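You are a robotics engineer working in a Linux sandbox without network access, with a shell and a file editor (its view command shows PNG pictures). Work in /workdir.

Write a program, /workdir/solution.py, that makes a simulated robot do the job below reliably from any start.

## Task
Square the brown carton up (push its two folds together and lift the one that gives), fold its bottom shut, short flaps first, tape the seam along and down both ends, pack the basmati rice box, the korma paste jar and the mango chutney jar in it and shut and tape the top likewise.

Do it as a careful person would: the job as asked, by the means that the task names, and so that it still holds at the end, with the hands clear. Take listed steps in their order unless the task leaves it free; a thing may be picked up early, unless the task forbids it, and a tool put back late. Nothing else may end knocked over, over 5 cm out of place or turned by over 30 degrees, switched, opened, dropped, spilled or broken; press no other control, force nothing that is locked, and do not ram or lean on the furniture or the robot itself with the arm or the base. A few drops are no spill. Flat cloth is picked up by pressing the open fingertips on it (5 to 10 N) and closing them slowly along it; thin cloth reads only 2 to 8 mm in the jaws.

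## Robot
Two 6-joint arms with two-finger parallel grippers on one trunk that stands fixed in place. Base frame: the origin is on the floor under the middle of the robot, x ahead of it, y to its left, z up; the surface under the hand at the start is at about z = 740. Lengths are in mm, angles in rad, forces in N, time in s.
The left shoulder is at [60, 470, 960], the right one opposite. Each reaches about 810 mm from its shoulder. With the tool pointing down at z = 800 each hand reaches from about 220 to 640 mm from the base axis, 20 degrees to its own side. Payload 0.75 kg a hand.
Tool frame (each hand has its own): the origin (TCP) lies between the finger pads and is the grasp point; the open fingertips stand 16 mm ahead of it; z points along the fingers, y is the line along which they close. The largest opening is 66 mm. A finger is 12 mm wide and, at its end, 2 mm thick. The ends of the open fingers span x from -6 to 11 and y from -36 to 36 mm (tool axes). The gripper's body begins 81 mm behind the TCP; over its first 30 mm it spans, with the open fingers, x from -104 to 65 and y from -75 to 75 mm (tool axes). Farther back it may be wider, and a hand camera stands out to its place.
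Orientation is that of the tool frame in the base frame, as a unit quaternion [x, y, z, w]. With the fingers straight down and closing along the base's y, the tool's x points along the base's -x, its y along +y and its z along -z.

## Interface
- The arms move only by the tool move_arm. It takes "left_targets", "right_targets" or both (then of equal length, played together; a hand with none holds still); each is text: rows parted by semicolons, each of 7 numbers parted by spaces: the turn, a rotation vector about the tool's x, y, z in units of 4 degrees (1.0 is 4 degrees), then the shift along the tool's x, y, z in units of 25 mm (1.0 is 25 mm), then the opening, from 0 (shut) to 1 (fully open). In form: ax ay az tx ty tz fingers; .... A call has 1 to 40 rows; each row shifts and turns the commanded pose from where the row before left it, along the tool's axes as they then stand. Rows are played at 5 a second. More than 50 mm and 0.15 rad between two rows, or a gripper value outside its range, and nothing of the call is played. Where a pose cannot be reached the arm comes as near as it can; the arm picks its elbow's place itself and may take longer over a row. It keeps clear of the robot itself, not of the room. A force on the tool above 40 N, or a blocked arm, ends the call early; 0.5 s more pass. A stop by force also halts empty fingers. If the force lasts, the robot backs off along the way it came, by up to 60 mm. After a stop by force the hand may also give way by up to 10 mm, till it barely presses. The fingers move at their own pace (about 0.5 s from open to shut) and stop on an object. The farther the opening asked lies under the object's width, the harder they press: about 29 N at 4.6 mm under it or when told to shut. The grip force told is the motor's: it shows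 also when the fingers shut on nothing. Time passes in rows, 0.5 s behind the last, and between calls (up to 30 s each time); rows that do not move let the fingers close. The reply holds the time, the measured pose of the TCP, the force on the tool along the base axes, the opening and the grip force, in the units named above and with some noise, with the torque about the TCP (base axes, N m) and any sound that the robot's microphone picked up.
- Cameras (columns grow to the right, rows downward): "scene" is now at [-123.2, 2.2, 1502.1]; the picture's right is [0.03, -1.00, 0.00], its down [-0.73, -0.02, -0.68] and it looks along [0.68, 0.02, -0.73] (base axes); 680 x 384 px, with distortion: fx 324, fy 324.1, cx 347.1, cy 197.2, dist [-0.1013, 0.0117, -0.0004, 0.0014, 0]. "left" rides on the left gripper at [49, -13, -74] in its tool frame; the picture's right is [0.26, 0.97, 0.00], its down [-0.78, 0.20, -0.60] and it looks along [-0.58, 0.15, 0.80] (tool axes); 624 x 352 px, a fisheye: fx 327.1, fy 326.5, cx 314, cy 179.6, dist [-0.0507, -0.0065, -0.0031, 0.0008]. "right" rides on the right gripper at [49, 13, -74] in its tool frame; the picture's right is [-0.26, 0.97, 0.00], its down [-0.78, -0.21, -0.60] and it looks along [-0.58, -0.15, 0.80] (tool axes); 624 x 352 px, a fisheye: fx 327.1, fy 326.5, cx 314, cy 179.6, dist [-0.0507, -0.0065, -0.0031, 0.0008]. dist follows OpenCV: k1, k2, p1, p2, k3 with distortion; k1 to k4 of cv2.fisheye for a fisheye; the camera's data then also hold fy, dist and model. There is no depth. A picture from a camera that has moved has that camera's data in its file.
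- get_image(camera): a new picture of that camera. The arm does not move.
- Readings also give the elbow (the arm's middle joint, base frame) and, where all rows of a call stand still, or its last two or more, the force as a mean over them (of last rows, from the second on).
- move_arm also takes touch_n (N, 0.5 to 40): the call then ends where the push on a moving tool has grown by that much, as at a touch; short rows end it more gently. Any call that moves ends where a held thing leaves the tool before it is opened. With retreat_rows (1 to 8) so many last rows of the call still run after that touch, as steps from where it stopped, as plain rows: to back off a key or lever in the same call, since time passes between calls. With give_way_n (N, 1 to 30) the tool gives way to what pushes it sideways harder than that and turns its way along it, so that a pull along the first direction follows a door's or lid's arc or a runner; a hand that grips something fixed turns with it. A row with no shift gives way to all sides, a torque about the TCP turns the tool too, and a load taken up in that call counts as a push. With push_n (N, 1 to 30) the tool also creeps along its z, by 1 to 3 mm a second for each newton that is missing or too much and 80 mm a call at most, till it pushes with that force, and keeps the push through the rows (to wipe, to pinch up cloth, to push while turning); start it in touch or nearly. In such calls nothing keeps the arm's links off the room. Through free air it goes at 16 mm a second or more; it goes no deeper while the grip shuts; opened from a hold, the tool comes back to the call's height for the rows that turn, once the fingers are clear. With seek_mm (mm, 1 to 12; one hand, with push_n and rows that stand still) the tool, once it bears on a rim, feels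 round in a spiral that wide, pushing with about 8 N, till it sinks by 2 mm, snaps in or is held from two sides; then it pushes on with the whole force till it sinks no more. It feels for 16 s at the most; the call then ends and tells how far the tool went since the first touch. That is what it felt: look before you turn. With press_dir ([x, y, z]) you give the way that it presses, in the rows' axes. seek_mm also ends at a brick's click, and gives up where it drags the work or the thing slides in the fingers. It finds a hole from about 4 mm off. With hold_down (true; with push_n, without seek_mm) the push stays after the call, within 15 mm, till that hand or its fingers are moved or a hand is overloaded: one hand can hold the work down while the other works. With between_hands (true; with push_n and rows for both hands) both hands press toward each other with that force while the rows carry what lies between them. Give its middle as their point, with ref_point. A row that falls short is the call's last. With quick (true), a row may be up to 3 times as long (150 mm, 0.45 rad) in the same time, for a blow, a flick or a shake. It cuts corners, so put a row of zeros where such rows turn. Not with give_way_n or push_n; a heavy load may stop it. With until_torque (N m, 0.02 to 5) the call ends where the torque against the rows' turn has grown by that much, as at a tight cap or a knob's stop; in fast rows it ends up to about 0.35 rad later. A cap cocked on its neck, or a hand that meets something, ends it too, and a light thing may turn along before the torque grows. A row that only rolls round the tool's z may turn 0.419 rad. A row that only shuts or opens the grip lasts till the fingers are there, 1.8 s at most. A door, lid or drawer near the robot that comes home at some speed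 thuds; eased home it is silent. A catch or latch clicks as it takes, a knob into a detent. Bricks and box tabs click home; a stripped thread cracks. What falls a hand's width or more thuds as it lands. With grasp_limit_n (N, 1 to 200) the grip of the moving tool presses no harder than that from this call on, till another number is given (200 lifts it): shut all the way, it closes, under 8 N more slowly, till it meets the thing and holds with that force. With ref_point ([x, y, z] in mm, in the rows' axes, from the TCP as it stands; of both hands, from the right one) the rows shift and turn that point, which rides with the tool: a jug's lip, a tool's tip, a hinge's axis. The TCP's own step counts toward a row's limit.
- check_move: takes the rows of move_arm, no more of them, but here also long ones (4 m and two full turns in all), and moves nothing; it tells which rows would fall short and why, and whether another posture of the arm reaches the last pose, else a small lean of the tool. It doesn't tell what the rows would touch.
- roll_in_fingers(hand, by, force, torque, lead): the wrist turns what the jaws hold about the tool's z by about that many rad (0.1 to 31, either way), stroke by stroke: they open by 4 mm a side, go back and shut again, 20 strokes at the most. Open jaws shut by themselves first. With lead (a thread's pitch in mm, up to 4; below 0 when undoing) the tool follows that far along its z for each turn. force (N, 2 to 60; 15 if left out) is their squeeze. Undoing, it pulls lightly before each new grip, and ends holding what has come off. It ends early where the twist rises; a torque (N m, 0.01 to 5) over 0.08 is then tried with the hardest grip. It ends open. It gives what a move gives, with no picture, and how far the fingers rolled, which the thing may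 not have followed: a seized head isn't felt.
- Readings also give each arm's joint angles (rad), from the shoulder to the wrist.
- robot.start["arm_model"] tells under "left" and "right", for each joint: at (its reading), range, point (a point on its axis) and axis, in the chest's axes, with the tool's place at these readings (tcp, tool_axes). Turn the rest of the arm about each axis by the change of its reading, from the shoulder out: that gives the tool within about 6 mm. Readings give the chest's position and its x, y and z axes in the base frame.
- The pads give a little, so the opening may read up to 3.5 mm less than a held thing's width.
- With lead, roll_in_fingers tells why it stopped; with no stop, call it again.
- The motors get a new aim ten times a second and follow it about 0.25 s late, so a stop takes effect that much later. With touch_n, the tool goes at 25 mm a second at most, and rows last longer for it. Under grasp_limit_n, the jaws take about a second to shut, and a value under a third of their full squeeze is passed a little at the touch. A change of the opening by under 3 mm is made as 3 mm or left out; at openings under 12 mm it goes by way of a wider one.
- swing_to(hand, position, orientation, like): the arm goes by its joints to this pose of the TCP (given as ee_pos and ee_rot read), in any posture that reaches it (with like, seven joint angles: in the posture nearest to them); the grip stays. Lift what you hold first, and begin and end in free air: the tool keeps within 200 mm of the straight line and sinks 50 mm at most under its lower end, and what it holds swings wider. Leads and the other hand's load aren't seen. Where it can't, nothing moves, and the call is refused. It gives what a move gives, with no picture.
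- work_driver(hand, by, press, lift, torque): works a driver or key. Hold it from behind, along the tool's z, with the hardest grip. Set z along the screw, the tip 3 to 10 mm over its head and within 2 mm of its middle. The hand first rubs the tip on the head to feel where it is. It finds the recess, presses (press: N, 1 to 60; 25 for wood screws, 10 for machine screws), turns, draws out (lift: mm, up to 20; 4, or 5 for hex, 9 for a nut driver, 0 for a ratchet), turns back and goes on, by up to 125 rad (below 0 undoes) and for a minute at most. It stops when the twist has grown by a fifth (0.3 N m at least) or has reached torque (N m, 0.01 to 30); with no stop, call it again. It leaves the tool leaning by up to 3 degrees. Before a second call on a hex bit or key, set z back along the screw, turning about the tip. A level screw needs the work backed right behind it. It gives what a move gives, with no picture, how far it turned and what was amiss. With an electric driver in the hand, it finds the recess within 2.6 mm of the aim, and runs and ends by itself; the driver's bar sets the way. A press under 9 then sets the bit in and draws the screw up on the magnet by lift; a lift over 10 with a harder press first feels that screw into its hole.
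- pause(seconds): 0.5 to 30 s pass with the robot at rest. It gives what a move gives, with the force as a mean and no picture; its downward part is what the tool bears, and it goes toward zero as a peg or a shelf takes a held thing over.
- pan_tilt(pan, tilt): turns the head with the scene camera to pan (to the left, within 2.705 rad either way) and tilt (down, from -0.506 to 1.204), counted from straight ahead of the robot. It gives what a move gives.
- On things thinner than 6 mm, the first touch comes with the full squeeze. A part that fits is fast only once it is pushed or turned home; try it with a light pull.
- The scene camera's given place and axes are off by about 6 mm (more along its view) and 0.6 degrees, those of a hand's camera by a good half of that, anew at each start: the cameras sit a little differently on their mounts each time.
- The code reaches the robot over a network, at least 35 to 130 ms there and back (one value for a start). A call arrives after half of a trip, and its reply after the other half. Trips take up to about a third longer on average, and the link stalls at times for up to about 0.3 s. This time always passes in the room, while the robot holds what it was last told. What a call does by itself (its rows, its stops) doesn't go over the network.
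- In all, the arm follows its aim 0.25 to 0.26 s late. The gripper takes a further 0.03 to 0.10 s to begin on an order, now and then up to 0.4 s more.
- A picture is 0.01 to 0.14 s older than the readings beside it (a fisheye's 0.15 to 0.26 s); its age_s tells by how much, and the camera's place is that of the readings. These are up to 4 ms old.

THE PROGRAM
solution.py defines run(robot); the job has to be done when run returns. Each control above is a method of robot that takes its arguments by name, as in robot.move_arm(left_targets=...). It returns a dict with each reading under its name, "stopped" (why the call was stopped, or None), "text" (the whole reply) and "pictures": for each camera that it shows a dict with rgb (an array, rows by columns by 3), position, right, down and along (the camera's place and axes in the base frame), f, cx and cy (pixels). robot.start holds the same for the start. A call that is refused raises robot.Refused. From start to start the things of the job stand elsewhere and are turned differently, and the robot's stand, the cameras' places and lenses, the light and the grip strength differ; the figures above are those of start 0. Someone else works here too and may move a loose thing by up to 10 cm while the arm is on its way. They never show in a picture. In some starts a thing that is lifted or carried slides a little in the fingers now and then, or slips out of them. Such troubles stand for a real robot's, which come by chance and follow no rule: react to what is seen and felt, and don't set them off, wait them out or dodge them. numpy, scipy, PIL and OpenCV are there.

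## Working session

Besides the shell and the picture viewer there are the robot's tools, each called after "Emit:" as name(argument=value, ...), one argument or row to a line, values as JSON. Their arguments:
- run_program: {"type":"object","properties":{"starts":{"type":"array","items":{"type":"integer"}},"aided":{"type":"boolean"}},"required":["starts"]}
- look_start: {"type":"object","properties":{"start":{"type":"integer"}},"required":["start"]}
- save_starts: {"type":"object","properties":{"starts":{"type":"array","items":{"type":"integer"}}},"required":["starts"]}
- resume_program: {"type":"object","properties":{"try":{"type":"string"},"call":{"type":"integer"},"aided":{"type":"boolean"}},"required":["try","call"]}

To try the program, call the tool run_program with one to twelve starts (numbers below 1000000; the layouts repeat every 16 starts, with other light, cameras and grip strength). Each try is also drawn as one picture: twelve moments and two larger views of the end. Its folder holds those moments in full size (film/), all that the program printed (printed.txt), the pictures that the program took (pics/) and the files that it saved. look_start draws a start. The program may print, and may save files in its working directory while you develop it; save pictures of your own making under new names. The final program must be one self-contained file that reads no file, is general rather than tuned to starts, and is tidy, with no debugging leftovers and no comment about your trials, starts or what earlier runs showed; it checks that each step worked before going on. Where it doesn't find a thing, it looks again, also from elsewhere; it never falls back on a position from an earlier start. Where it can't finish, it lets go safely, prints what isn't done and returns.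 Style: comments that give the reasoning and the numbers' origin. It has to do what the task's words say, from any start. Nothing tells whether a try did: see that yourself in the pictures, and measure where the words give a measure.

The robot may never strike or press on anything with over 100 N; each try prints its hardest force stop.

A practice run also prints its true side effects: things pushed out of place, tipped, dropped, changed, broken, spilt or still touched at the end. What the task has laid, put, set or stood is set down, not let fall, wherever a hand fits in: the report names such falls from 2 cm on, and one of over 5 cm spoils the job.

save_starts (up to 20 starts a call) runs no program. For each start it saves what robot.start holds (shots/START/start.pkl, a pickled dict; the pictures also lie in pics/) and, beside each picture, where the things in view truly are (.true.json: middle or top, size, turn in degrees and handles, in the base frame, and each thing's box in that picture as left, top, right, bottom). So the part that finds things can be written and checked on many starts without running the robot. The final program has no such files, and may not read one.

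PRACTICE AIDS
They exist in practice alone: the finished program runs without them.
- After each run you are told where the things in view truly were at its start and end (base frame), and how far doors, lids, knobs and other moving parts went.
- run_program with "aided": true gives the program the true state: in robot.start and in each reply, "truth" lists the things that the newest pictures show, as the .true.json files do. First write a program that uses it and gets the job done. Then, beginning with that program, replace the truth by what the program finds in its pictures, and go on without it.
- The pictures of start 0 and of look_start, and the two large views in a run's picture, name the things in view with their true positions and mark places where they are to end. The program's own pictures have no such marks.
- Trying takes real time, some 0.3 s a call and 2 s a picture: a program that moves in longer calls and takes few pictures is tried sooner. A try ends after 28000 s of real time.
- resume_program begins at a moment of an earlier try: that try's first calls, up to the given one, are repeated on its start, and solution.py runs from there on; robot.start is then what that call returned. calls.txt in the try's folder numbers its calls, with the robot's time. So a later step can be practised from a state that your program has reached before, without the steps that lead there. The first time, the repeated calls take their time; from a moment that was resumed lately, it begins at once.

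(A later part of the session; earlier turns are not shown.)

Emit:
run_program(
  starts=[43,50,57,62],
  aided=true,
)

```text
start 43: the program ran to its end; ended at 367 s after 229 calls; force stops 0; side effects: none; picture: runs/147_start43/film.png
truly, at the start (base frame, mm): brown carton middle [362.0, -162.0, 742.0], turned -69.0 degrees; basmati rice box middle [507.0, 96.0, 773.0], turned 36.0 degrees; brown carton inside top [320.0, -178.0, 818.0], turned -69.0 degrees; korma paste jar middle [386.0, 29.0, 773.0], turned -58.0 degrees; mango chutney jar middle [531.0, 242.0, 773.0], turned -148.0 degrees; lid middle [386.0, 29.0, 802.0], turned -58.0 degrees; lid middle [531.0, 242.0, 802.0], turned -148.0 degrees; gold star middle [445.0, 295.0, 777.0], turned -90.0 degrees; brown carton left bottom flap middle [270.0, -159.0, 748.0], turned to 0.0 degrees (shut 90.0, open 0.0); brown carton left wall middle [349.0, -129.0, 748.0], turned to 2.0 degrees (shut 90.0, open 0.0); brown carton front bottom flap middle [279.0, -194.0, 742.0], turned to 0.0 degrees (shut 90.0, open 0.0); wooden bead middle [380.0, 356.0, 752.0], turned 90.0 degrees; brown carton left top flap middle [429.0, -99.0, 748.0], turned to 0.0 degrees (shut 90.0, open 0.0); red candle middle [532.0, 323.0, 773.0], turned 90.0 degrees; wooden bead middle [442.0, 387.0, 752.0], turned 90.0 degrees; brown carton front top flap middle [445.0, -130.0, 742.0], turned to 0.0 degrees (shut 90.0, open 0.0)
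truly, at the end (base frame, mm): 
truly, parts that move: brown carton left bottom flap turns from 90 (shut) to 0 (open) degrees: 0 at the start, 0 to 0 on the way, 0 at the end; brown carton left wall turns from 90 (shut) to 0 (open) degrees: 2 at the start, 2 to 2 on the way, 2 at the end; brown carton front bottom flap turns from 90 (shut) to 0 (open) degrees: 0 at the start, 0 to 0 on the way, 0 at the end; brown carton left top flap turns from 90 (shut) to 0 (open) degrees: 0 at the start, 0 to 0 on the way, -0 at the end; brown carton front top flap turns from 90 (shut) to 0 (open) degrees: 0 at the start, 0 to 0 on the way, 0 at the end; brown carton back bottom flap turns from 90 (shut) to 0 (open) degrees: 0 at the start, 0 to 0 on the way, 0 at the end; brown carton back wall turns from 90 (shut) to 0 (open) degrees: 178 at the start, 178 to 178 on the way, 178 at the end; brown carton back top flap turns from 90 (shut) to 0 (open) degrees: 0 at the start, 0 to 0 on the way, 0 at the end

start 50: the program ran to its end; ended at 549 s after 382 calls; force stops 0; side effects: none; picture: runs/147_start50/film.png
truly, at the start (base frame, mm): brown carton middle [401.0, -248.0, 742.0], turned -102.0 degrees; basmati rice box middle [400.0, 42.0, 773.0], turned 103.0 degrees; brown carton inside top [357.0, -239.0, 818.0], turned -102.0 degrees; korma paste jar middle [312.0, 194.0, 773.0], turned 125.0 degrees; mango chutney jar middle [545.0, 93.0, 773.0], turned -130.0 degrees; lid middle [312.0, 194.0, 802.0], turned 125.0 degrees; brown carton left bottom flap middle [325.0, -196.0, 748.0], turned to 0.0 degrees (shut 90.0, open 0.0); brown carton left wall middle [408.0, -214.0, 748.0], turned to 2.0 degrees (shut 90.0, open 0.0); brown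 carton front bottom flap middle [314.0, -229.0, 742.0], turned to 0.0 degrees (shut 90.0, open 0.0); brown carton left top flap middle [491.0, -232.0, 748.0], turned to 0.0 degrees (shut 90.0, open 0.0); brown carton front top flap middle [487.0, -267.0, 742.0], turned to 0.0 degrees (shut 90.0, open 0.0); brown carton back bottom flap middle [282.0, -376.0, 751.0], turned to 0.0 degrees (shut 90.0, open 0.0); brown carton back wall middle [369.0, -395.0, 751.0], turned to 178.0 degrees (shut 90.0, open 0.0); lid middle [545.0, 93.0, 802.0], turned -130.0 degrees; gold star middle [395.0, 245.0, 777.0], turned -90.0 degrees; carton leaflet middle [660.0, -252.0, 873.0], turned -96.0 degrees
truly, at the end (base frame, mm): brown carton middle [401.0, -248.0, 742.0], turned -102.0 degrees; basmati rice box middle [380.0, 76.0, 773.0], turned -179.0 degrees; brown carton inside top [357.0, -239.0, 818.0], turned -102.0 degrees; korma paste jar middle [240.0, 166.0, 773.0], turned 77.0 degrees; mango chutney jar middle [746.0, 245.0, 767.0], turned 44.0 degrees; wooden bead middle [330.0, 430.0, 752.0], turned 90.0 degrees; brown carton back bottom flap middle [282.0, -376.0, 751.0], turned to 0.0 degrees (shut 90.0, open 0.0); brown carton back wall middle [369.0, -395.0, 751.0], turned to 178.0 degrees (shut 90.0, open 0.0); wooden bead middle [330.0, 368.0, 752.0], turned 90.0 degrees; wooden bead middle [392.0, 399.0, 752.0], turned 90.0 degrees; red candle middle [482.0, 408.0, 773.0], turned 90.0 degrees; wooden bead middle [392.0, 337.0, 752.0], turned 90.0 degrees; brown carton back top flap middle [456.0, -414.0, 751.0], turned to 0.0 degrees (shut 90.0, open 0.0); wooden bead middle [330.0, 306.0, 752.0], turned 90.0 degrees; white candle middle [482.0, 363.0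, 773.0], turned 90.0 degrees; red tree stand middle [435.0, 610.0, 855.0], turned -90.0 degrees
truly, parts that move: brown carton left bottom flap turns from 90 (shut) to 0 (open) degrees: 0 at the start, 0 to 0 on the way, 0 at the end; brown carton left wall turns from 90 (shut) to 0 (open) degrees: 2 at the start, 2 to 2 on the way, 2 at the end; brown carton front bottom flap turns from 90 (shut) to 0 (open) degrees: 0 at the start, 0 to 0 on the way, 0 at the end; brown carton left top flap turns from 90 (shut) to 0 (open) degrees: 0 at the start, 0 to 0 on the way, 0 at the end; brown carton front top flap turns from 90 (shut) to 0 (open) degrees: 0 at the start, 0 to 0 on the way, 0 at the end; brown carton back bottom flap turns from 90 (shut) to 0 (open) degrees: 0 at the start, 0 to 0 on the way, 0 at the end; brown carton back wall turns from 90 (shut) to 0 (open) degrees: 178 at the start, 178 to 178 on the way, 178 at the end; brown carton back top flap turns from 90 (shut) to 0 (open) degrees: 0 at the start, 0 to 0 on the way, 0 at the end

start 57: the program ran to its end; ended at 586 s after 349 calls; force stops 0; side effects: none; picture: runs/147_start57/film.png
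truly, at the start (base frame, mm): basmati rice box middle [588.0, 188.0, 773.0], turned -128.0 degrees; brown carton inside top [424.0, -82.0, 818.0], turned -109.0 degrees; korma paste jar middle [471.0, 199.0, 773.0], turned 116.0 degrees; mango chutney jar middle [387.0, 139.0, 773.0], turned -82.0 degrees; lid middle [387.0, 139.0, 802.0], turned -82.0 degrees; lid middle [471.0, 199.0, 802.0], turned 116.0 degrees; brown carton back bottom flap middle [333.0, -209.0, 751.0], turned to 0.0 degrees (shut 90.0, open 0.0); brown carton front bottom flap middle [382.0, -67.0, 742.0], turned to 0.0 degrees (shut 90.0, open 0.0); brown carton left bottom flap middle [398.0, -35.0, 748.0], turned to 0.0 degrees (shut 90.0, open 0.0); brown carton back wall middle [417.0, -238.0, 751.0], turned to 178.0 degrees (shut 90.0, open 0.0); brown carton left wall middle [478.0, -63.0, 748.0], turned to 2.0 degrees (shut 90.0, open 0.0); gold star middle [445.0, 395.0, 777.0], turned -90.0 degrees; wooden bead middle [380.0, 456.0, 752.0], turned 90.0 degrees; brown carton back top flap middle [501.0, -267.0, 751.0], turned to 0.0 degrees (shut 90.0, open 0.0); brown carton left top flap middle [558.0, -91.0, 748.0], turned to 0.0 degrees (shut 90.0, open 0.0); brown carton front top flap middle [550.0, -126.0, 742.0], turned to 0.0 degrees (shut 90.0, open 0.0)
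truly, at the end (base frame, mm): basmati rice box middle [571.0, 150.0, 773.0], turned 110.0 degrees; brown carton inside top [424.0, -82.0, 818.0], turned -109.0 degrees; korma paste jar middle [444.0, 202.0, 773.0], turned 74.0 degrees; mango chutney jar middle [357.0, 92.0, 773.0], turned -24.0 degrees; wooden bead middle [380.0, 456.0, 752.0], turned 90.0 degrees; wooden bead middle [380.0, 518.0, 752.0], turned 90.0 degrees; red tape gun middle [447.0, -453.0, 769.0], turned 15.0 degrees; gold star middle [445.0, 395.0, 777.0], turned -90.0 degrees; wooden bead middle [380.0, 580.0, 752.0], turned 90.0 degrees; wooden bead middle [442.0, 487.0, 752.0], turned 90.0 degrees; wooden bead middle [442.0, 549.0, 752.0], turned 90.0 degrees; white candle middle [532.0, 468.0, 773.0], turned 90.0 degrees; white candle middle [532.0, 513.0, 773.0], turned 90.0 degrees; red candle middle [532.0, 423.0, 773.0], turned 90.0 degrees; brown carton right wall middle [405.0, -271.0, 744.0], turned to 2.0 degrees (shut 90.0, open 0.0); red candle middle [532.0, 558.0, 773.0], turned 90.0 degrees
truly, parts that move: brown carton back bottom flap turns from 90 (shut) to 0 (open) degrees: 0 at the start, 0 to 0 on the way, 0 at the end; brown carton front bottom flap turns from 90 (shut) to 0 (open) degrees: 0 at the start, 0 to 0 on the way, 0 at the end; brown carton left bottom flap turns from 90 (shut) to 0 (open) degrees: 0 at the start, 0 to 0 on the way, 0 at the end; brown carton back wall turns from 90 (shut) to 0 (open) degrees: 178 at the start, 178 to 178 on the way, 178 at the end; brown carton left wall turns from 90 (shut) to 0 (open) degrees: 2 at the start, 2 to 2 on the way, 2 at the end; brown carton back top flap turns from 90 (shut) to 0 (open) degrees: 0 at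 the start, 0 to 0 on the way, 0 at the end; brown carton left top flap turns from 90 (shut) to 0 (open) degrees: 0 at the start, 0 to 0 on the way, 0 at the end; brown carton front top flap turns from 90 (shut) to 0 (open) degrees: 0 at the start, 0 to 0 on the way, 0 at the end

start 62: the program ran to its end; ended at 527 s after 341 calls; force stops 3, the hardest at 43 N; side effects: none; picture: runs/147_start62/film.png
truly, at the start (base frame, mm): brown carton middle [445.0, -105.0, 742.0], turned -90.0 degrees; basmati rice box middle [484.0, 146.0, 773.0], turned 132.0 degrees; brown carton inside top [400.0, -105.0, 818.0], turned -90.0 degrees; korma paste jar middle [313.0, 103.0, 773.0], turned 172.0 degrees; mango chutney jar middle [619.0, 138.0, 773.0], turned -79.0 degrees; lid middle [313.0, 103.0, 802.0], turned 172.0 degrees; brown carton front bottom flap middle [356.0, -105.0, 742.0], turned to 0.0 degrees (shut 90.0, open 0.0); brown carton left bottom flap middle [360.0, -70.0, 748.0], turned to 0.0 degrees (shut 90.0, open 0.0); brown carton back bottom flap middle [356.0, -255.0, 751.0], turned to 0.0 degrees (shut 90.0, open 0.0); brown carton left wall middle [445.0, -70.0, 748.0], turned to 2.0 degrees (shut 90.0, open 0.0); brown carton back wall middle [445.0, -255.0, 751.0], turned to 178.0 degrees (shut 90.0, open 0.0); brown carton left top flap middle [530.0, -70.0, 748.0], turned to 0.0 degrees (shut 90.0, open 0.0); brown carton front top flap middle [534.0, -105.0, 742.0], turned to 0.0 degrees (shut 90.0, open 0.0); brown carton back top flap middle [534.0, -255.0, 751.0], turned to 0.0 degrees (shut 90.0, open 0.0); gold star middle [445.0, 345.0, 777.0], turned -90.0 degrees; lid middle [619.0, 138.0, 802.0],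 turned -79.0 degrees
truly, at the end (base frame, mm): brown carton middle [445.0, -105.0, 742.0], turned -90.0 degrees; basmati rice box middle [481.0, 128.0, 773.0], turned 86.0 degrees; brown carton inside top [400.0, -105.0, 818.0], turned -90.0 degrees; korma paste jar middle [299.0, 68.0, 773.0], turned 104.0 degrees; mango chutney jar middle [638.0, 112.0, 767.0], turned 52.0 degrees; wooden bead middle [380.0, 468.0, 752.0], turned 90.0 degrees; wooden bead middle [380.0, 530.0, 752.0], turned 90.0 degrees; wooden bead middle [380.0, 406.0, 752.0], turned 90.0 degrees; wooden bead middle [442.0, 499.0, 752.0], turned 90.0 degrees; red tape gun middle [454.0, -521.0, 769.0], turned 10.0 degrees; wooden bead middle [442.0, 437.0, 752.0], turned 90.0 degrees; gold star middle [445.0, 345.0, 777.0], turned -90.0 degrees; brown carton right bottom flap middle [360.0, -290.0, 744.0], turned to -0.0 degrees (shut 90.0, open 0.0); white candle middle [532.0, 463.0, 773.0], turned 90.0 degrees; red candle middle [532.0, 508.0, 773.0], turned 90.0 degrees; white candle middle [532.0, 418.0, 773.0], turned 90.0 degrees
truly, parts that move: brown carton front bottom flap turns from 90 (shut) to 0 (open) degrees: 0 at the start, 0 to 0 on the way, 0 at the end; brown carton left bottom flap turns from 90 (shut) to 0 (open) degrees: 0 at the start, 0 to 0 on the way, 0 at the end; brown carton back bottom flap turns from 90 (shut) to 0 (open) degrees: 0 at the start, 0 to 0 on the way, 0 at the end; brown carton left wall turns from 90 (shut) to 0 (open) degrees: 2 at the start, 2 to 2 on the way, 2 at the end; brown carton back wall turns from 90 (shut) to 0 (open) degrees: 178 at the start, 178 to 178 on the way, 178 at the end; brown carton left top flap turns from 90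 (shut) to 0 (open) degrees: 0 at the start, 0 to 0 on the way, 0 at the end; brown carton front top flap turns from 90 (shut) to 0 (open) degrees: 0 at the start, 0 to 0 on the way, 0 at the end; brown carton back top flap turns from 90 (shut) to 0 (open) degrees: 0 at the start, 0 to 0 on the way, 0 at the end
```

```bash
cd /workdir && for d in runs/147_*; do echo "== $d"; grep -h "LY \|^tipping\|^right_good\|^look" $d/log.txt | sed 's/ *LY \[\([0-9]*\)\] \(.\) \([0-9.-]*\) .*tilt \([0-9]*\) *\(s\?\).*/\2\3(\4\5)/; s/tipping: knocked/\n  K/; s/ jar//; s/ box//' | tr '\n' ' ' | sed 's/  K/\n K/g' | cut -c1-220; echo; done
```

```text
== runs/147_start43
 
 K rice r1.16(90) r1.17(90) r0.54(180) r0.45(180)  
 K korma k0.53(0) k0.58(0)  
 K mango m0.36(0) m0.41(0)  
 K rice r0.39(180) r0.43(180)  
 K korma k0.13(14) k0.29(14)  
 K mango m0.37(0) m0.42(0) 

== runs/147_start50
 
 K rice r1.26(90) r1.49(90) r0.54(0) r0.55(0)  
 K korma k1.17(90) k0.97(90) k0.72(0) k0.61(0)  
 K mango m1.20(90) m1.17(90) m0.63(0) m0.63(0)  
 K rice r1.51(90) r1.50(90) r0.51(180) r0.49(180)  
 K korma k0.63(0) k0.58(0)  
 K mango m1.58(90) m1.62(90) m1.22(90) m1.23(90) right_good: the left hand cannot reach [764. 228. 805.] m1.21(90) m1.22(90) right_good: the left hand cannot reach [764. 228. 805.] m1.17(90) m1.21(90) right_good: the lef

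== runs/147_start57
 
 K rice r0.77(90) r0.92(90) r0.47(180) r0.41(180)  
 K korma k1.59(90) k1.54(90) k0.85(90) k0.63(90)  
 K mango m1.46(0) m1.58(0) m0.60(0) m0.46(0)  
 K rice r1.21(90) r1.11(90) r1.18(90) r1.22(90) r0.53(90) r0.96(90) r0.57(0) r0.49(0)  
 K korma k1.19(90) k1.40(90) k0.65(0) k0.60(0)  
 K mango m1.37(90) m1.38(90) m0.34(0) m0.47(0) 

== runs/147_start62
 
 K rice r1.00(90) r1.18(90) r0.93(90) r1.05(90) r0.46(180) r0.50(180)  
 K korma k1.54(90) k1.53(90) right_good: stopped in row 11 (left hand): the force on the tool passed its limit at 40 N (the readings are from after the stop); the commanded pose is now the measured one k1.44(90) k1.42(90
 K mango m1.32(90) m1.33(90) m0.79(91) m1.27(91) right_good: the left hand cannot reach [669.  82. 800.] m1.27(90) m1.31(90) right_good: the left hand cannot reach [668.  77. 800.] m1.28(91) m1.29(91) right_good: the lef
```

```bash
cd /workdir && cp -r src bak/src147 && cat src/a_head.py src/c_model.py src/d1_camera.py src/d1_check.py
```

```text
"""Squares the brown carton, shuts and tapes its bottom, packs it, and shuts and tapes its top.

Lengths are in mm and angles in degrees, in the robot's base frame.
"""
from collections import Counter, namedtuple
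from contextlib import suppress

import cv2
import numpy as np
from scipy import ndimage, spatial
from scipy.spatial.transform import Rotation

X, Y, Z = np.eye(3)
HANDS = ("left", "right")
SIDE = {"left": 1, "right": -1}
TABLE = 740.0


class Setback(Exception):
    """A step did not go as planned; the job lets go, looks again and goes on from what it sees."""


class Slip(Setback):
    """Something that the jaws held has left them."""


class GiveUp(Exception):
    """The job cannot be carried on."""


# ------------------------------------------------------------------------------------------------
# Geometry
# ------------------------------------------------------------------------------------------------

def vec(*numbers):
    return np.array(numbers, float)


def norm(v):
    return float(np.linalg.norm(v))


def unit(v):
    return np.asarray(v, float) / np.linalg.norm(v)


def level(v):
    return vec(v[0], v[1], 0)


def sin(degrees):
    return np.sin(np.radians(degrees))


def cos(degrees):
    return np.cos(np.radians(degrees))


def heading(degrees):
    return vec(cos(degrees), sin(degrees), 0)


def bearing(v):
    return float(np.degrees(np.arctan2(v[1], v[0])))


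def wrap(degrees, period=360):
    return (degrees + period / 2) % period - period / 2


def turn(axis, degrees):
    return Rotation.from_rotvec(unit(axis) * np.radians(degrees)).as_matrix()


def angle_between(first, second):
    return float(np.degrees(Rotation.from_matrix(first.T @ second).magnitude()))


def tool_axes(fingers, jaws):
    """The tool's axes with its fingers along one direction, closing as nearly as may be along another."""
    z = unit(fingers)
    y = unit(jaws - z * (jaws @ z))
    return np.column_stack([np.cross(y, z), y, z])


class Frame:
    """A place on the table. w points along the bearing psi and u a quarter turn to the left of it.

    For the carton, u runs along its long walls toward the left hand's end, w away from the robot.
    """

    def __init__(self, centre, psi):
        self.c, self.psi = level(centre), float(psi)
        self.w, self.u = heading(psi), heading(psi + 90)

    def at(self, u, w, z):
        return self.c + u * self.u + w * self.w + z * Z

    def local(self, point):
        d = point - self.c
        return vec(d @ self.u, d @ self.w, d[2])

    def near(self, other, mm, degrees):
        return norm(self.c - other.c) <= mm and abs(wrap(self.psi - other.psi)) <= degrees


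# ------------------------------------------------------------------------------------------------
# The things of the job, as measured
# ------------------------------------------------------------------------------------------------

HALF_LONG, HALF_SHORT, CARD = 110, 75, 3.5     # half the carton's inside, and the card's thickness
HALF_WALL, FLAP = 51, 76
SHORT_DROP = 4                                 # the short flaps hinge one card's thickness under the long ones
LYING, BOTTOM_UP, ON_SIDE, UPRIGHT = "lying", "bottom up", "on its side", "upright"
# Height of the upper long flaps' hinges: on its open top flaps, and on its shut bottom.
HINGE = {BOTTOM_UP: TABLE + 177, UPRIGHT: TABLE + 105}
SHUT = {BOTTOM_UP: (90,) * 4 + (0,) * 4, UPRIGHT: (90,) * 8}


class Carton(namedtuple("Carton", "stance frame shear flaps")):
    """Shear is the angle at the left fold: 2 when flat, 90 when square.

    Flaps are the bottom's left, right, front and back, then the top's: 0 in line with the wall,
    90 shut. The frame is at the middle of the lowest wall when lying, else at the carton's middle.
    """


Good = namedtuple("Good", "p yaw")
RICE, KORMA, MANGO = "rice box", "korma jar", "mango jar"
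GOODS = (RICE, KORMA, MANGO)
RICE_HALF, JAR_RADIUS, LID_RADIUS = (52.5, 23), 27, 22
GOOD_TOP, LYING_HALF = TABLE + 66, 33          # all three are equally high


def discs(name, middle, yaw):
    """Middles of the jar-sized discs that cover a thing: the rice box counts as three in a row."""
    return [middle + along * heading(yaw) for along in ((-32, 0, 32) if name == RICE else (0,))]


# The tape gun lies on its side; in its frame, w runs from the handle toward the roller.
HANDLE_U, HANDLE_W, HANDLE_HALF, HANDLE_TOP = -17, (-156, -30), 11, TABLE + 44
ROLL = (10, 38)                                # (u, w) of the roll's axle
# The right hand holds the handle with its fingers leaned toward the roller, which is then here in the tool's axes.
GUN_LEAN = 45
ROLLER, ROLLER_AXLE, ROLLER_RADIUS = turn(Y, -GUN_LEAN) @ vec(186, 35, 12), turn(Y, -GUN_LEAN) @ Z, 13
SAG = 4                                        # the wrist gives so much under the gun, which is gripped as much askew
TWIST = 7                                      # of the gun in the jaws, pressed on a wall
TAPE_DOWN = 52                                 # the roller's way down each end; the tape reaches some 15 mm farther

# ------------------------------------------------------------------------------------------------
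# Pictures
# ------------------------------------------------------------------------------------------------

class View:
    """A picture with its camera's geometry."""

    def __init__(self, picture, scale=1):
        self.rgb = cv2.resize(np.float32(picture["rgb"]), None, fx=scale, fy=scale, interpolation=cv2.INTER_AREA)
        self.eye = vec(*picture["position"])
        a, _, b = np.linalg.svd(np.column_stack([picture["right"], picture["down"], picture["along"]]))
        self.axes = a @ b
        self.focal = scale * vec(picture["f"], picture["fy"])
        self.middle = scale * (vec(picture["cx"], picture["cy"]) + 0.5) - 0.5
        self.dist, self.fisheye = vec(*picture["dist"]), picture["model"] == "fisheye"

    def pixels(self, points):
        x, y, z = np.moveaxis((points - self.eye) @ self.axes, -1, 0)
        k = self.dist
        if self.fisheye:
            r = np.hypot(x, y) + 1e-9
            t = np.arctan2(r, z)
            scale = t * np.polyval([*k[::-1], 1], t * t) / r
            return np.stack([x * scale, y * scale], -1) * self.focal + self.middle
        x, y = x / z, y / z
        r2 = x * x + y * y
        scale = 1 + r2 * (k[0] + r2 * (k[1] + r2 * k[4]))
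        return np.stack([x * scale + 2 * k[2] * x * y + k[3] * (r2 + 2 * x * x),
                         y * scale + k[2] * (r2 + 2 * y * y) + 2 * k[3] * x * y], -1) * self.focal + self.middle

    def rays(self, pixels):
        matrix = np.vstack([np.column_stack([np.diag(self.focal), self.middle]), Z])
        undistort = cv2.fisheye.undistortPoints if self.fisheye else cv2.undistortPoints
        flat = undistort(np.asarray(pixels, float).reshape(-1, 1, 2), matrix, self.dist).reshape(np.shape(pixels))
        return np.concatenate([flat, np.ones_like(flat[..., :1])], -1) @ self.axes.T

    def onto(self, points, origin, normal):
        """The points, moved along their lines of sight into a plane."""
        rays = points - self.eye
        return self.eye + rays * ((origin - self.eye) @ normal / (rays @ normal))[..., None]

    def sample(self, image, points):
        """An image of the picture's size, read off where the points appear; 0 outside it."""
        return read_off(image, self.pixels(points))


def read_off(image, pixels):
    flat = np.float32(pixels).reshape(-1, 2)
    rows = np.pad(flat, ((0, -len(flat) % 1024), (0, 0))).reshape(-1, 1024, 2)
    values = cv2.remap(np.float32(image), rows, None, cv2.INTER_LINEAR).reshape(-1, *image.shape[2:])
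    return values[:len(flat)].reshape(*pixels.shape[:-1], *image.shape[2:])


def blurred(image, sigma):
    return cv2.GaussianBlur(np.float32(image), (0, 0), sigma)


class Edges:
    """A picture's edges as a field of doubled angles, which tells an edge's direction but not its sign or strength."""

    def __init__(self, view):
        self.view = view
        red, green, blue = np.moveaxis(np.log(blurred(view.rgb, 0.7) + 10), -1, 0)
        # Card differs from pine more in hue than in brightness, so hue counts more.
        channels = np.dstack([(red + green + blue) / 3, 2 * (red - green), 1.5 * (green - blue)])
        dx, dy = (cv2.Sobel(channels, cv2.CV_32F, *order, scale=1 / 8) for order in ((1, 0), (0, 1)))
        field = np.dstack([(dx * dx - dy * dy).sum(-1), (2 * dx * dy).sum(-1)])
        field /= (dx * dx + dy * dy).sum(-1, keepdims=True) + 0.025 ** 2
        # The robot is dark and grey, and what it hides neither speaks for a fit nor against it.
        robot = ndimage.binary_opening((red - blue < 0.4) & (red < np.percentile(red, 80) - 0.6), np.ones((3, 3)))
        free = np.float32(~ndimage.binary_dilation(robot, iterations=2))[..., None]
        field = (field - blurred(field, 8)) * free
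        self.fine, self.coarse = (np.dstack([blurred(field, sigma) * gain, free]) for sigma, gain in ((0.6, 1), (2, 1.8)))

    def support(self, points, tangents, field):
        """For each point of an outline, how well the picture shows an edge there: about 0.5 if so, -0.12 if not."""
        pixels = self.view.pixels(points)
        x, y = np.moveaxis(self.view.pixels(points + tangents) - pixels, -1, 0)
        a, b, free = np.moveaxis(read_off(field, pixels), -1, 0)
        return (a * (y * y - x * x) - b * 2 * x * y) / (x * x + y * y + 1e-3) - 0.12 * free


# ------------------------------------------------------------------------------------------------
# Calibration
# ------------------------------------------------------------------------------------------------

# The left arm's joints for its looks at the table; the right arm mirrors them. Each joint varies
# widely, so that its error shows apart from the others', and the fingers stay 170 mm or more up.
LOOKS = [(0, -10, 135, -65, 30, -115), (-15, 35, 65, -15, 100, -125), (-25, 35, 65, -10, 95, -15),
         (-55, -20, 140, 55, 45, 135), (-25, 30, 80, -45, 85, 50), (-40, 30, 70, -50, 75, 50),
         (-50, 20, 95, 45, 30, 55), (-60, 30, 65, 40, 70, 145)]
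MIRROR = vec(-1, 1, 1, -1, 1, -1)
CAMERAS = (*HANDS, "scene")
# How large the errors are said to be: of each joint, and of a camera's place and turn in its own axes.
JOINT_SPREAD, MOUNT_SPREAD = vec(1.5, 1, 1, 3, 2, 2), vec(4, 4, 6, 0.5, 0.5, 0.5)

Shot = namedtuple("Shot", "camera view reading")


def true_camera(shot, offsets, mounts):
    """Where the camera truly was, and its axes, given the errors of the joints and of the cameras' mounts."""
    view, mount = shot.view, mounts[shot.camera]
    eye, axes = view.eye + view.axes @ mount[:3], view.axes @ Rotation.from_rotvec(np.radians(mount[3:])).as_matrix()
    if shot.camera == "scene":
        return eye, axes
    hand = bent(shot.camera, shot.reading, offsets[shot.camera])
    spin = hand.axes @ shot.reading.axes.T
    return hand.p + spin @ (eye - shot.reading.p), spin @ axes


def surface_with(frame):
    """A grid over the table's top and the flat carton on it, whose top rises from 7 to 12.5 mm."""
    x, y = np.mgrid[270:720:1.25, -680:640:1.25]
    flat = np.dstack([x, y, 0 * x])
    u, w = (flat - frame.c) @ frame.u, (flat - frame.c) @ frame.w
    height = np.interp(u, (-40, 112), (12.5, 7)) * (abs(u + 75) < 187) * (abs(w) < HALF_WALL + FLAP)
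    return flat + (TABLE + blurred(height, 6))[..., None] * Z


def spots_in(view, table):
    """Distinct spots of the wood's grain and the carton's print, in a map of that surface, with their looks."""
    green = np.log(view.sample(view.rgb[..., 1], table) + 10)
    # The fingers are dark, and what lies far aside is seen too flatly.
    clear = (green > np.log(0.3 * np.percentile(view.rgb[..., 1], 90) + 10)) & (
        np.linalg.norm(table - view.eye, axis=-1) < 2 * (view.eye[2] - TABLE))
    grain = np.uint8(np.clip(128 + 400 * (green - blurred(green, 12)), 0, 255))
    sift = cv2.SIFT_create(contrastThreshold=0.012, edgeThreshold=14)
    spots = sift.detect(grain, cv2.erode(np.uint8(clear), np.ones((13, 13), np.uint8)))
    spots = sorted({spot.pt: spot for spot in spots}.values(), key=lambda spot: -spot.response * spot.size)[:2000]
    for spot in spots:
        spot.angle = 0      # all maps lie the same way round
    spots, looks = sift.compute(grain, spots)
    return read_off(table, np.array([spot.pt for spot in spots])) if spots else [], looks


def same_spots(first, second):
    """Pairs of places that look alike in two maps and agree on one distortion between them."""
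    (a, a_looks), (b, b_looks) = first, second
    if min(len(a), len(b)) < 10:
        return []
    unlike = spatial.distance.cdist(a_looks, b_looks) + 1e3 * (spatial.distance.cdist(a, b) > 70)
    best, runner_up = np.partition(unlike, 1, axis=1)[:, :2].T
    sure = (best < 0.8 * runner_up) & (best < 300)
    a, b = a[sure], b[unlike.argmin(1)[sure]]
    if len(a) < 10:
        return []
    _, agree = cv2.findHomography(a[:, :2], b[:, :2], cv2.RANSAC, 2.5)
    pairs = [pair for pair, fits in zip(zip(a, b), agree) if fits]
    return pairs[::1 + len(pairs) // 60] if len(pairs) >= 10 else []


def calibration(shots, table):
    """The errors of joints and mounts with which all pictures show the table's spots at the same places."""
    maps = [spots_in(shot.view, table) for shot in shots]
    pairs = [((i, j), pair) for i in range(len(maps)) for j in range(i) for pair in same_spots(maps[i], maps[j])]
    if len(pairs) < 100:
        raise Setback("the cameras find too little in common")
    index, points = map(np.array, zip(*pairs))
    eyes = np.array([shot.view.eye for shot in shots])[index]
    rays = np.einsum("nki,nkij->nkj", points - eyes, np.array([shot.view.axes for shot in shots])[index])
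    pixel = np.linalg.norm((rays ** 2).sum(-1) / (eyes[..., 2] - TABLE), axis=1) / shots[0].view.focal[0]
    # A spot above the table misses only along the line between the two eyes, so the two ways count apart.
    along = eyes[:, 0] - points[:, 0]
    along = along / along[:, 2:] - (eyes[:, 1] - points[:, 1]) / (eyes[:, 1, 2:] - TABLE)
    along /= np.linalg.norm(along, axis=1, keepdims=True)
    ways = np.stack([along, np.cross(Z, along)], 1) / pixel[:, None, None]

    def errors(numbers):
        numbers = numbers.reshape(5, 6)
        return dict(zip(HANDS, numbers[:2] * JOINT_SPREAD)), dict(zip(CAMERAS, numbers[2:] * MOUNT_SPREAD))

    def misses(numbers):
        eye, axes = (np.array(part)[index] for part in zip(*(true_camera(shot, *errors(numbers)) for shot in shots)))
        sight = np.einsum("nkij,nkj->nki", axes, rays)
        hits = eye + sight * (points[:, :1, 2:] - eye[..., 2:]) / sight[..., 2:]
        return np.einsum("nki,ni->nk", ways, hits[:, 0] - hits[:, 1]).ravel()

    # Gauss-Newton steps that heed ever fewer of the misses, down to those of about a pixel.
    numbers = np.zeros(30)
    for tolerance in (30, 15, 8, 4, 2, 1.5, 1, 1, 1):
        miss = misses(numbers)
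        slopes = np.column_stack([misses(numbers + step) - miss for step in 1e-3 * np.eye(30)]) * 1e3
        for _ in range(4):
            weighted = slopes.T / (1 + (miss / tolerance) ** 2) ** 2
            step = -np.linalg.solve(weighted @ slopes + 2 * np.eye(30), weighted @ miss + 2 * numbers)
            numbers, miss = numbers + step, miss + slopes @ step
    if (abs(miss) < 1.5).mean() < 0.5:
        raise Setback("the cameras do not agree")
    return errors(numbers)
```

```bash
cd /workdir && sed -n '/def close_in/,/--- tap/p' src/e_job.py
```

```text
    def close_in(self, frame, hold):
        """The left tip stays on the table, and the right one slides the carton up to it.

        A fingertip pushed along the table can dig in, so its aim never leads by more than 10 N, and rises if it sticks.
        """
        arms = self.arms
        offsets = self.land_at_folds(frame, HANDS, **hold)
        offsets["right"] += 4 * Z
        for _ in range(8):
            before = self.span()
            aim = arms.aim["right"]
            ahead = 22 + frame.u @ (arms.measured("right").p - aim.p)
            height = self.at_folds(frame, **hold)("right").p[2] + offsets["right"][2]
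            arms.shift({"right": ahead * frame.u + (height - aim.p[2]) * Z}, step=7, rest=1)
            if before - self.span() < 4:
                if self.span() < 380 + hold["jaws"] / 2:
                    break
                offsets["right"] += 2 * Z
        for hand in HANDS:
            offsets[hand] += frame.u * (frame.u @ (arms.measured(hand).p - self.at_folds(frame, **hold)(hand).p))
        return offsets

    def open_up(self):
        """Flat, the walls are a toggle only 3 mm off its dead point, which gives only to a push right at the creases.

        Each further try opens the right jaws differently, which moves their corner up or down the crease.
        """
        jaws, push = ((13, 19), (17.5, 23), (8.5, 23), (13, 26))[(self.tries["open_up"] - 1) % 4]
        frame, hold = self.carton.frame, dict(jaws=jaws)
        offsets = self.close_in(frame, hold)

        def stage(shear, push=0, **more):
            return self.at_folds(frame, shear, push, **hold, **more)

        self.through(offsets, stage(0, 14), step=7, rest=1)
        flat = self.span()
        self.through(offsets, stage(8, push), stage(12, push), step=6, rest=3)
        self.through(offsets, stage(20, 0.85 * push), stage(36, 14), step=6, rest=2)
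        self.look_past_hands(frame=Frame(frame.at(offsets["left"] @ frame.u, 0, 0), frame.psi), shear=22)
        # Opened by 30 degrees, the folds are 12 mm nearer to each other.
        if self.carton.shear > 14 and 8 < flat - self.span() < 45:
            self.through(offsets, stage(48, 9), stage(62, 7), stage(76, 6), stage(90, 5), step=8, spin=3, rest=2)
            self.through(offsets, stage(75, 3), stage(58, 1), stage(42), step=12, spin=4)
            self.through(offsets, stage(40, gap=45, up=15), step=12, rest=1)
        else:
            self.through(offsets, stage(15, 8), stage(0, 5), stage(0, gap=10, up=15), step=7)
        self.carton = self.carton._replace(shear=2)
        self.expect(shear=28)
        self.arms.leave(HANDS, TABLE + 200)

    def stand_up(self):
        """Takes the carton by the raised bottom flap and stands it on its top flaps.

        Jaws that shut at a slant would press it flat again, so they tilt it about its far edge as they shut.
        """
        arms, frame, shear = self.arms, self.carton.frame, self.carton.shear
        length, height = 2 * HALF_WALL + FLAP + 50, 6 + 150 * sin(shear)

        def flap(tilt, up=0):
            return frame.at(-150 * cos(shear), HALF_WALL + FLAP - length * cos(tilt) + 0.5 * height * sin(tilt),
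                            TABLE + length * sin(tilt) + height * cos(tilt) + up)

        before = pinching(frame, flap(0, 32) - 32 * frame.w, 50).gripping(1)
        arms.swing({"right": before.shifted(110 * Z)})
        arms.glide({"right": before}, step=20)
        self.confirm()
        self.expect(stance=BOTTOM_UP, frame=STANDING_AT, shear=shear + 6)
        arms.glide({"right": pinching(frame, flap(0, 7), 44)}, step=10, spin=3, rest=1)
        for tilt, pitch, opening in ((3, 42, 0.5), (10, 35, 0.3), (17, 28, 0.15), (22, 24, 0)):
            for _ in range(4):
                # The robot takes a flap that lies across the jaws for held, and for lost when it turns with them.
                with suppress(Slip):
                    arms.glide({"right": pinching(frame, flap(tilt, 14), pitch).gripping(opening)},
                               step=8, spin=3, rest=0 if opening else 3)
                    break
        if arms.width("right") < 1.5:
            raise Setback("the bottom flap is not in the jaws")
        stand = STANDING_AT.at(-75 * cos(shear), 75 * sin(shear), HINGE[BOTTOM_UP] + 62)
        arms.glide({"right": [pinching(frame, flap(22, 75), 45), pinching(frame, flap(22, 105) + 15 * frame.w, 65),
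                              pinching(STANDING_AT, stand + 50 * Z, 90)]}, step=15, spin=4, rest=1)
        arms.set_down({"right": stand[2] + 12}, doubt=13)
        arms.let_go({"right": 0.45})
        arms.leave(["right"], TABLE + 300)

    def pinch_short_flaps(self):
        """Takes both upper short flaps; gives the hands' poses for any place and shear of the carton."""
        arms, carton = self.arms, self.carton
        hinge = HINGE[BOTTOM_UP] - SHORT_DROP
        # The inner fingers go down the middle of the wedge between a short flap and its long neighbour.
        slope = np.tan(np.radians(min(carton.shear, 45)))
        aside = np.clip(46 / slope - HALF_SHORT, 0, 38)
        opening = np.clip((HALF_SHORT + aside) * slope, 32, 52 if carton.shear < 60 else OPENING) / OPENING

        def plain(frame, shear, s, angle=0):
            jaws = heading(frame.psi + shear)
            return Pose(frame.at(s * HALF_LONG, 0, hinge + 70 * cos(angle))
                        + s * (aside * np.cross(jaws, Z) - 70 * sin(angle) * jaws), tool_axes(-Z, jaws))

        # The way round that leaves the wrists free for the quarter turn of squaring up.
        spin = both(lambda h, s: plain(STANDING_AT, 42, s).axes.T @ either_way(h, plain(STANDING_AT, 42, s), 60).axes)

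        def poses(frame, shear, up=0, flaps=(0, 0)):
            def pose(h, s):
                p, axes, _ = plain(frame, shear, s, flaps[HANDS.index(h)])
                return within_reach(h, Pose(p + up * Z, axes @ spin[h]), axes[:, 1])
            return both(pose)

        hover = poses(carton.frame, carton.shear, 45, carton.flaps)
        arms.come({h: pose.gripping(opening) for h, pose in hover.items()}, hinge + 115)
        self.confirm()
        arms.glide(poses(carton.frame, carton.shear, 0, carton.flaps), step=10, rest=1)
        if max(carton.flaps[:2]) > 5:
            arms.glide(poses(carton.frame, carton.shear), step=8, rest=1)
        arms.grip({h: 0 for h in HANDS})
        if min(map(arms.width, HANDS)) < 1.5:
            raise Setback("a short flap is not in the jaws")
        self.carton = carton._replace(flaps=(0,) * 8)
        return poses

    def steer(self, poses):
        """Brings the pinched carton square to its place. The pads give in twist, so the eyes have the last word."""
        aim, across = WORK, WORK.psi + 90
        for _ in range(4):
            self.arms.glide(poses(aim, across - aim.psi), step=8, spin=3, rest=1)
            frame = self.look_past_hands(frame=WORK, shear=90)
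            if frame.near(WORK, 7, 2) and abs(self.carton.shear - 90.5) < 2.5:
                break
            aim = Frame(aim.c + WORK.c - frame.c, aim.psi + WORK.psi - frame.psi)
            across += WORK.psi + 90.5 - frame.psi - self.carton.shear

    def square(self):
        """Card springs back, so the corners are bent as far past square as they go."""
        poses = self.pinch_short_flaps()
        self.expect(frame=WORK, shear=85)
        halfway = Frame((STANDING_AT.c + WORK.c) / 2, WORK.psi / 2)
        ways = [poses(STANDING_AT, 90), poses(STANDING_AT, 146), poses(halfway, 146 - halfway.psi)]
        self.arms.glide({h: [way[h] for way in ways[:2]] for h in HANDS}, step=12, spin=4, rest=2)
        self.arms.glide(ways[2], step=12, spin=4)
        self.steer(poses)

    # --- flaps ---------------------------------------------------------------------------------

    # A fingertip's way round a short flap: the flap's angle, the radius, the hand's lean, the push in N.
    FOLD_IN = ((20, 64, 20, 3), (40, 62, 20, 4), (55, 60, 20, 3.5))
    FOLD_DOWN = ((75, 59, 20, 1), (95, 58, 20))
    CREASE = ((120, 55, 14), (145, 50, 6), (165, 46, 0, -1), (190, 46, 0, -2))
    BACK_OUT = ((150, 46, 4), (115, 50, 12), (65, 52, 15))

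    def let_crease_set(self):
        """Let go at once, a short flap would spring up to 83 degrees and jam the long ones; held, it sets 7 more."""
        self.arms.call("pause", seconds=30)

    def catch_up(self, frame):
        """A stiff crease holds the soft right arm back, and a fingertip that bears down on a steep flap jams."""
        arms = self.arms
        newton = overreach("right", arms.aim["right"].p, frame.u)
        goal = arms.aim["right"].p - self.FOLD_IN[-1][-1] * newton
        for _ in range(5):
            # This far behind its goal, the fingertip has the flap at 45 degrees.
            if frame.u @ (goal - arms.measured("right").p) < 14:
                return
            arms.shift({"right": 1.5 * newton}, rest=1)
        raise Setback("the right flap does not fold")

    def fold_short_bottom(self):
        """Let go, the squared carton springs back by some 10 degrees, and then its short flaps jam on the long ones.

        So the left hand presses it on the table, while the outer one of the right fingers pushes
        the right flap far enough in to keep it square.
        """
        begun = max(self.carton.flaps[:2]) > 50
        if begun:
            self.slide_home(25, 8)
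        else:
            self.square()
        arms, frame, high = self.arms, self.carton.frame, HINGE[BOTTOM_UP] + 120
        self.expect(shear=90, flaps=(86, 86, 0, 0, 0, 0, 0, 0))
        aside = frame.local(arms.aim["right"].p)[1]

        def way(hand, *stages, **more):
            return [on_short_flap(hand, frame, BOTTOM_UP, *stage, **more) for stage in stages]

        def by_outer_finger(*stages):
            poses = []
            for jaws, *stage in stages:
                pose, = way("right", stage, gap=3, aside=np.interp(stage[0], (40, 95), (aside, 0)) * frame.w)
                inward = pose.axes[:, 1] * np.sign(pose.axes[:, 1] @ frame.u)
                poses.append(pose.shifted(jaws / 2 * inward).gripping(jaws / OPENING))
            return poses

        if begun:
            arms.come({h: way(h, (0, 64, 20), gap=48)[0] for h in HANDS}, high)
            arms.glide({h: way(h, *self.FOLD_IN) for h in HANDS}, step=7)
            self.catch_up(frame)
            arms.glide({h: way(h, *self.FOLD_DOWN) for h in HANDS}, step=7, spin=4)
        else:
            arms.shift({"left": Z * (arms.measured("left").p[2] - 6 - arms.aim["left"].p[2])
                        + overreach("left", arms.aim["left"].p, -3 * frame.u),
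                        "right": overreach("right", arms.aim["right"].p, 3 * frame.u)}, step=6, rest=1)
            # The jaws turn late, or the flap's edge would wedge itself against the inner finger.
            arms.glide({"right": by_outer_finger((14, 8, 56, 2, 3, -90), (32, 20, 58, 8, 4.5, -90),
                                                 (50, 40, 58, 15, 4.5, -95), (50, 55, 57, 20, 3.5, -105))},
                       step=7, spin=4, rest=1)
            self.catch_up(frame)
            arms.let_go({"left": 0.6})
            arms.glide({"left": arms.raised("left", high)}, step=14)
            # Once it is let go, the right flap's spring pushes the light carton some 25 mm toward the left hand.
            arms.come({"left": way("left", (0, 64, 20), gap=48)[0]}, high)
            arms.glide({"left": way("left", *self.FOLD_IN)}, step=7, rest=1)
            arms.glide({"left": way("left", *self.FOLD_DOWN, (100, 57, 20)),
                        "right": by_outer_finger((48, 77, 57, 20, 1, -122), (30, 95, 57, 20), (0, 100, 57, 20))},
                       step=7, spin=4, rest=2)
        arms.glide({h: way(h, *self.CREASE) for h in HANDS}, step=7, spin=4)
        self.let_crease_set()
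        arms.glide({h: way(h, *self.BACK_OUT) for h in HANDS}, step=8, spin=4)
        arms.leave(HANDS, high)

    def fold_long_bottom(self):
        """Both at once, so that the light carton stays; a flap that is folded already is pressed down first to hold it."""
        self.slide_home(25, 8)
        arms, frame = self.arms, self.carton.frame
        begun = [hand for hand, angle in zip(("right", "left"), self.carton.flaps[2:4]) if angle >= 25]
        arms.come(both(lambda h, s: on_long_flap(h, frame, BOTTOM_UP, 0, gap=30)), HINGE[BOTTOM_UP] + 115)
        self.confirm()
        self.expect(flaps=(90, 90, 48, 48, 0, 0, 0, 0))
        for hands, last in ((begun, 112), ([hand for hand in HANDS if hand not in begun], 100)):
            if hands:
                arms.glide({h: [on_long_flap(h, frame, BOTTOM_UP, a) for a in (0, 20, 40, 60, 75, 90, last)] for h in hands},
                           step=7, rest=5)
        arms.glide(both(lambda h, s: on_long_flap(h, frame, BOTTOM_UP, 50, up=30)), step=10)
        arms.leave(HANDS, HINGE[BOTTOM_UP] + 105)

    def splay(self):
        """Bends the top flaps outward, short ones first, so that the gripper can reach down between them."""
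        self.slide_home()
        arms = self.arms
        for pair, half, drop, most, lean, camera, flaps in (
                ("u", HALF_LONG, SHORT_DROP, 78, 14, -135, (-35, -35, *self.carton.flaps[6:])),
                ("w", HALF_SHORT, 0, 90, 18, 135, (-35, -35, -40, -40))):
            frame = self.look() if pair == "w" else self.carton.frame

            def way(*stages):
                return both(lambda h, s: [on_flap(h, frame, s * getattr(frame, pair), half, HINGE[UPRIGHT] - drop,
                                                  -angle, 54, lean, camera, gap=-gap) for angle, gap in stages])

            arms.come({h: poses[0] for h, poses in way((0, 30)).items()}, HINGE[UPRIGHT] + 120)
            self.expect(flaps=(90, 90, 90, 90, *flaps))
            arms.glide(way(*[(angle, 5) for angle in np.linspace(15, most, 5)]), step=7, rest=3)
            arms.glide(way((most - 25, 12), (40, 12), (15, 12)), step=10)
            arms.leave(HANDS, HINGE[UPRIGHT] + 120)

    def fold_top(self):
        arms, frame = self.arms, self.carton.frame
        high = HINGE[UPRIGHT] + 120

        def short(hand, *stages, **more):
            aside = 22 * frame.w if hand == "left" else 0
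            return [on_short_flap(hand, frame, UPRIGHT, *stage, aside=aside, **more) for stage in stages]

        arms.come({h: short(h, (-60, 83, 20), gap=0)[0] for h in HANDS}, high)
        self.confirm()
        self.expect(flaps=(90, 90, 90, 90, 90, 90, 50, 50))
        arms.glide({h: short(h, (-25, 64, 20), (-5, 64, 20), *self.FOLD_IN) for h in HANDS}, step=7, spin=4)
        self.catch_up(frame)
        arms.glide({h: short(h, *self.FOLD_DOWN) for h in HANDS}, step=7, spin=4)
        arms.glide({"left": short("left", *[(112, 52, 12)] * 4), "right": short("right", *self.CREASE)},
                   step=7, spin=4)
        self.let_crease_set()
        arms.glide({"right": short("right", *self.BACK_OUT)}, step=8, spin=4)
        for hand in ("right", "left"):
            arms.leave([hand], high)
            arms.come({hand: on_long_flap(hand, frame, UPRIGHT, -62, 86, gap=0)}, high)
            arms.glide({hand: [on_long_flap(hand, frame, UPRIGHT, a) for a in (-22, -5, 20, 45, 70, 90, 102)]},
                       step=7, rest=3)
        arms.glide(both(lambda h, s: on_long_flap(h, frame, UPRIGHT, 50, up=30)), step=10)
        arms.leave(HANDS, high)

    # --- tape ----------------------------------------------------------------------------------
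```

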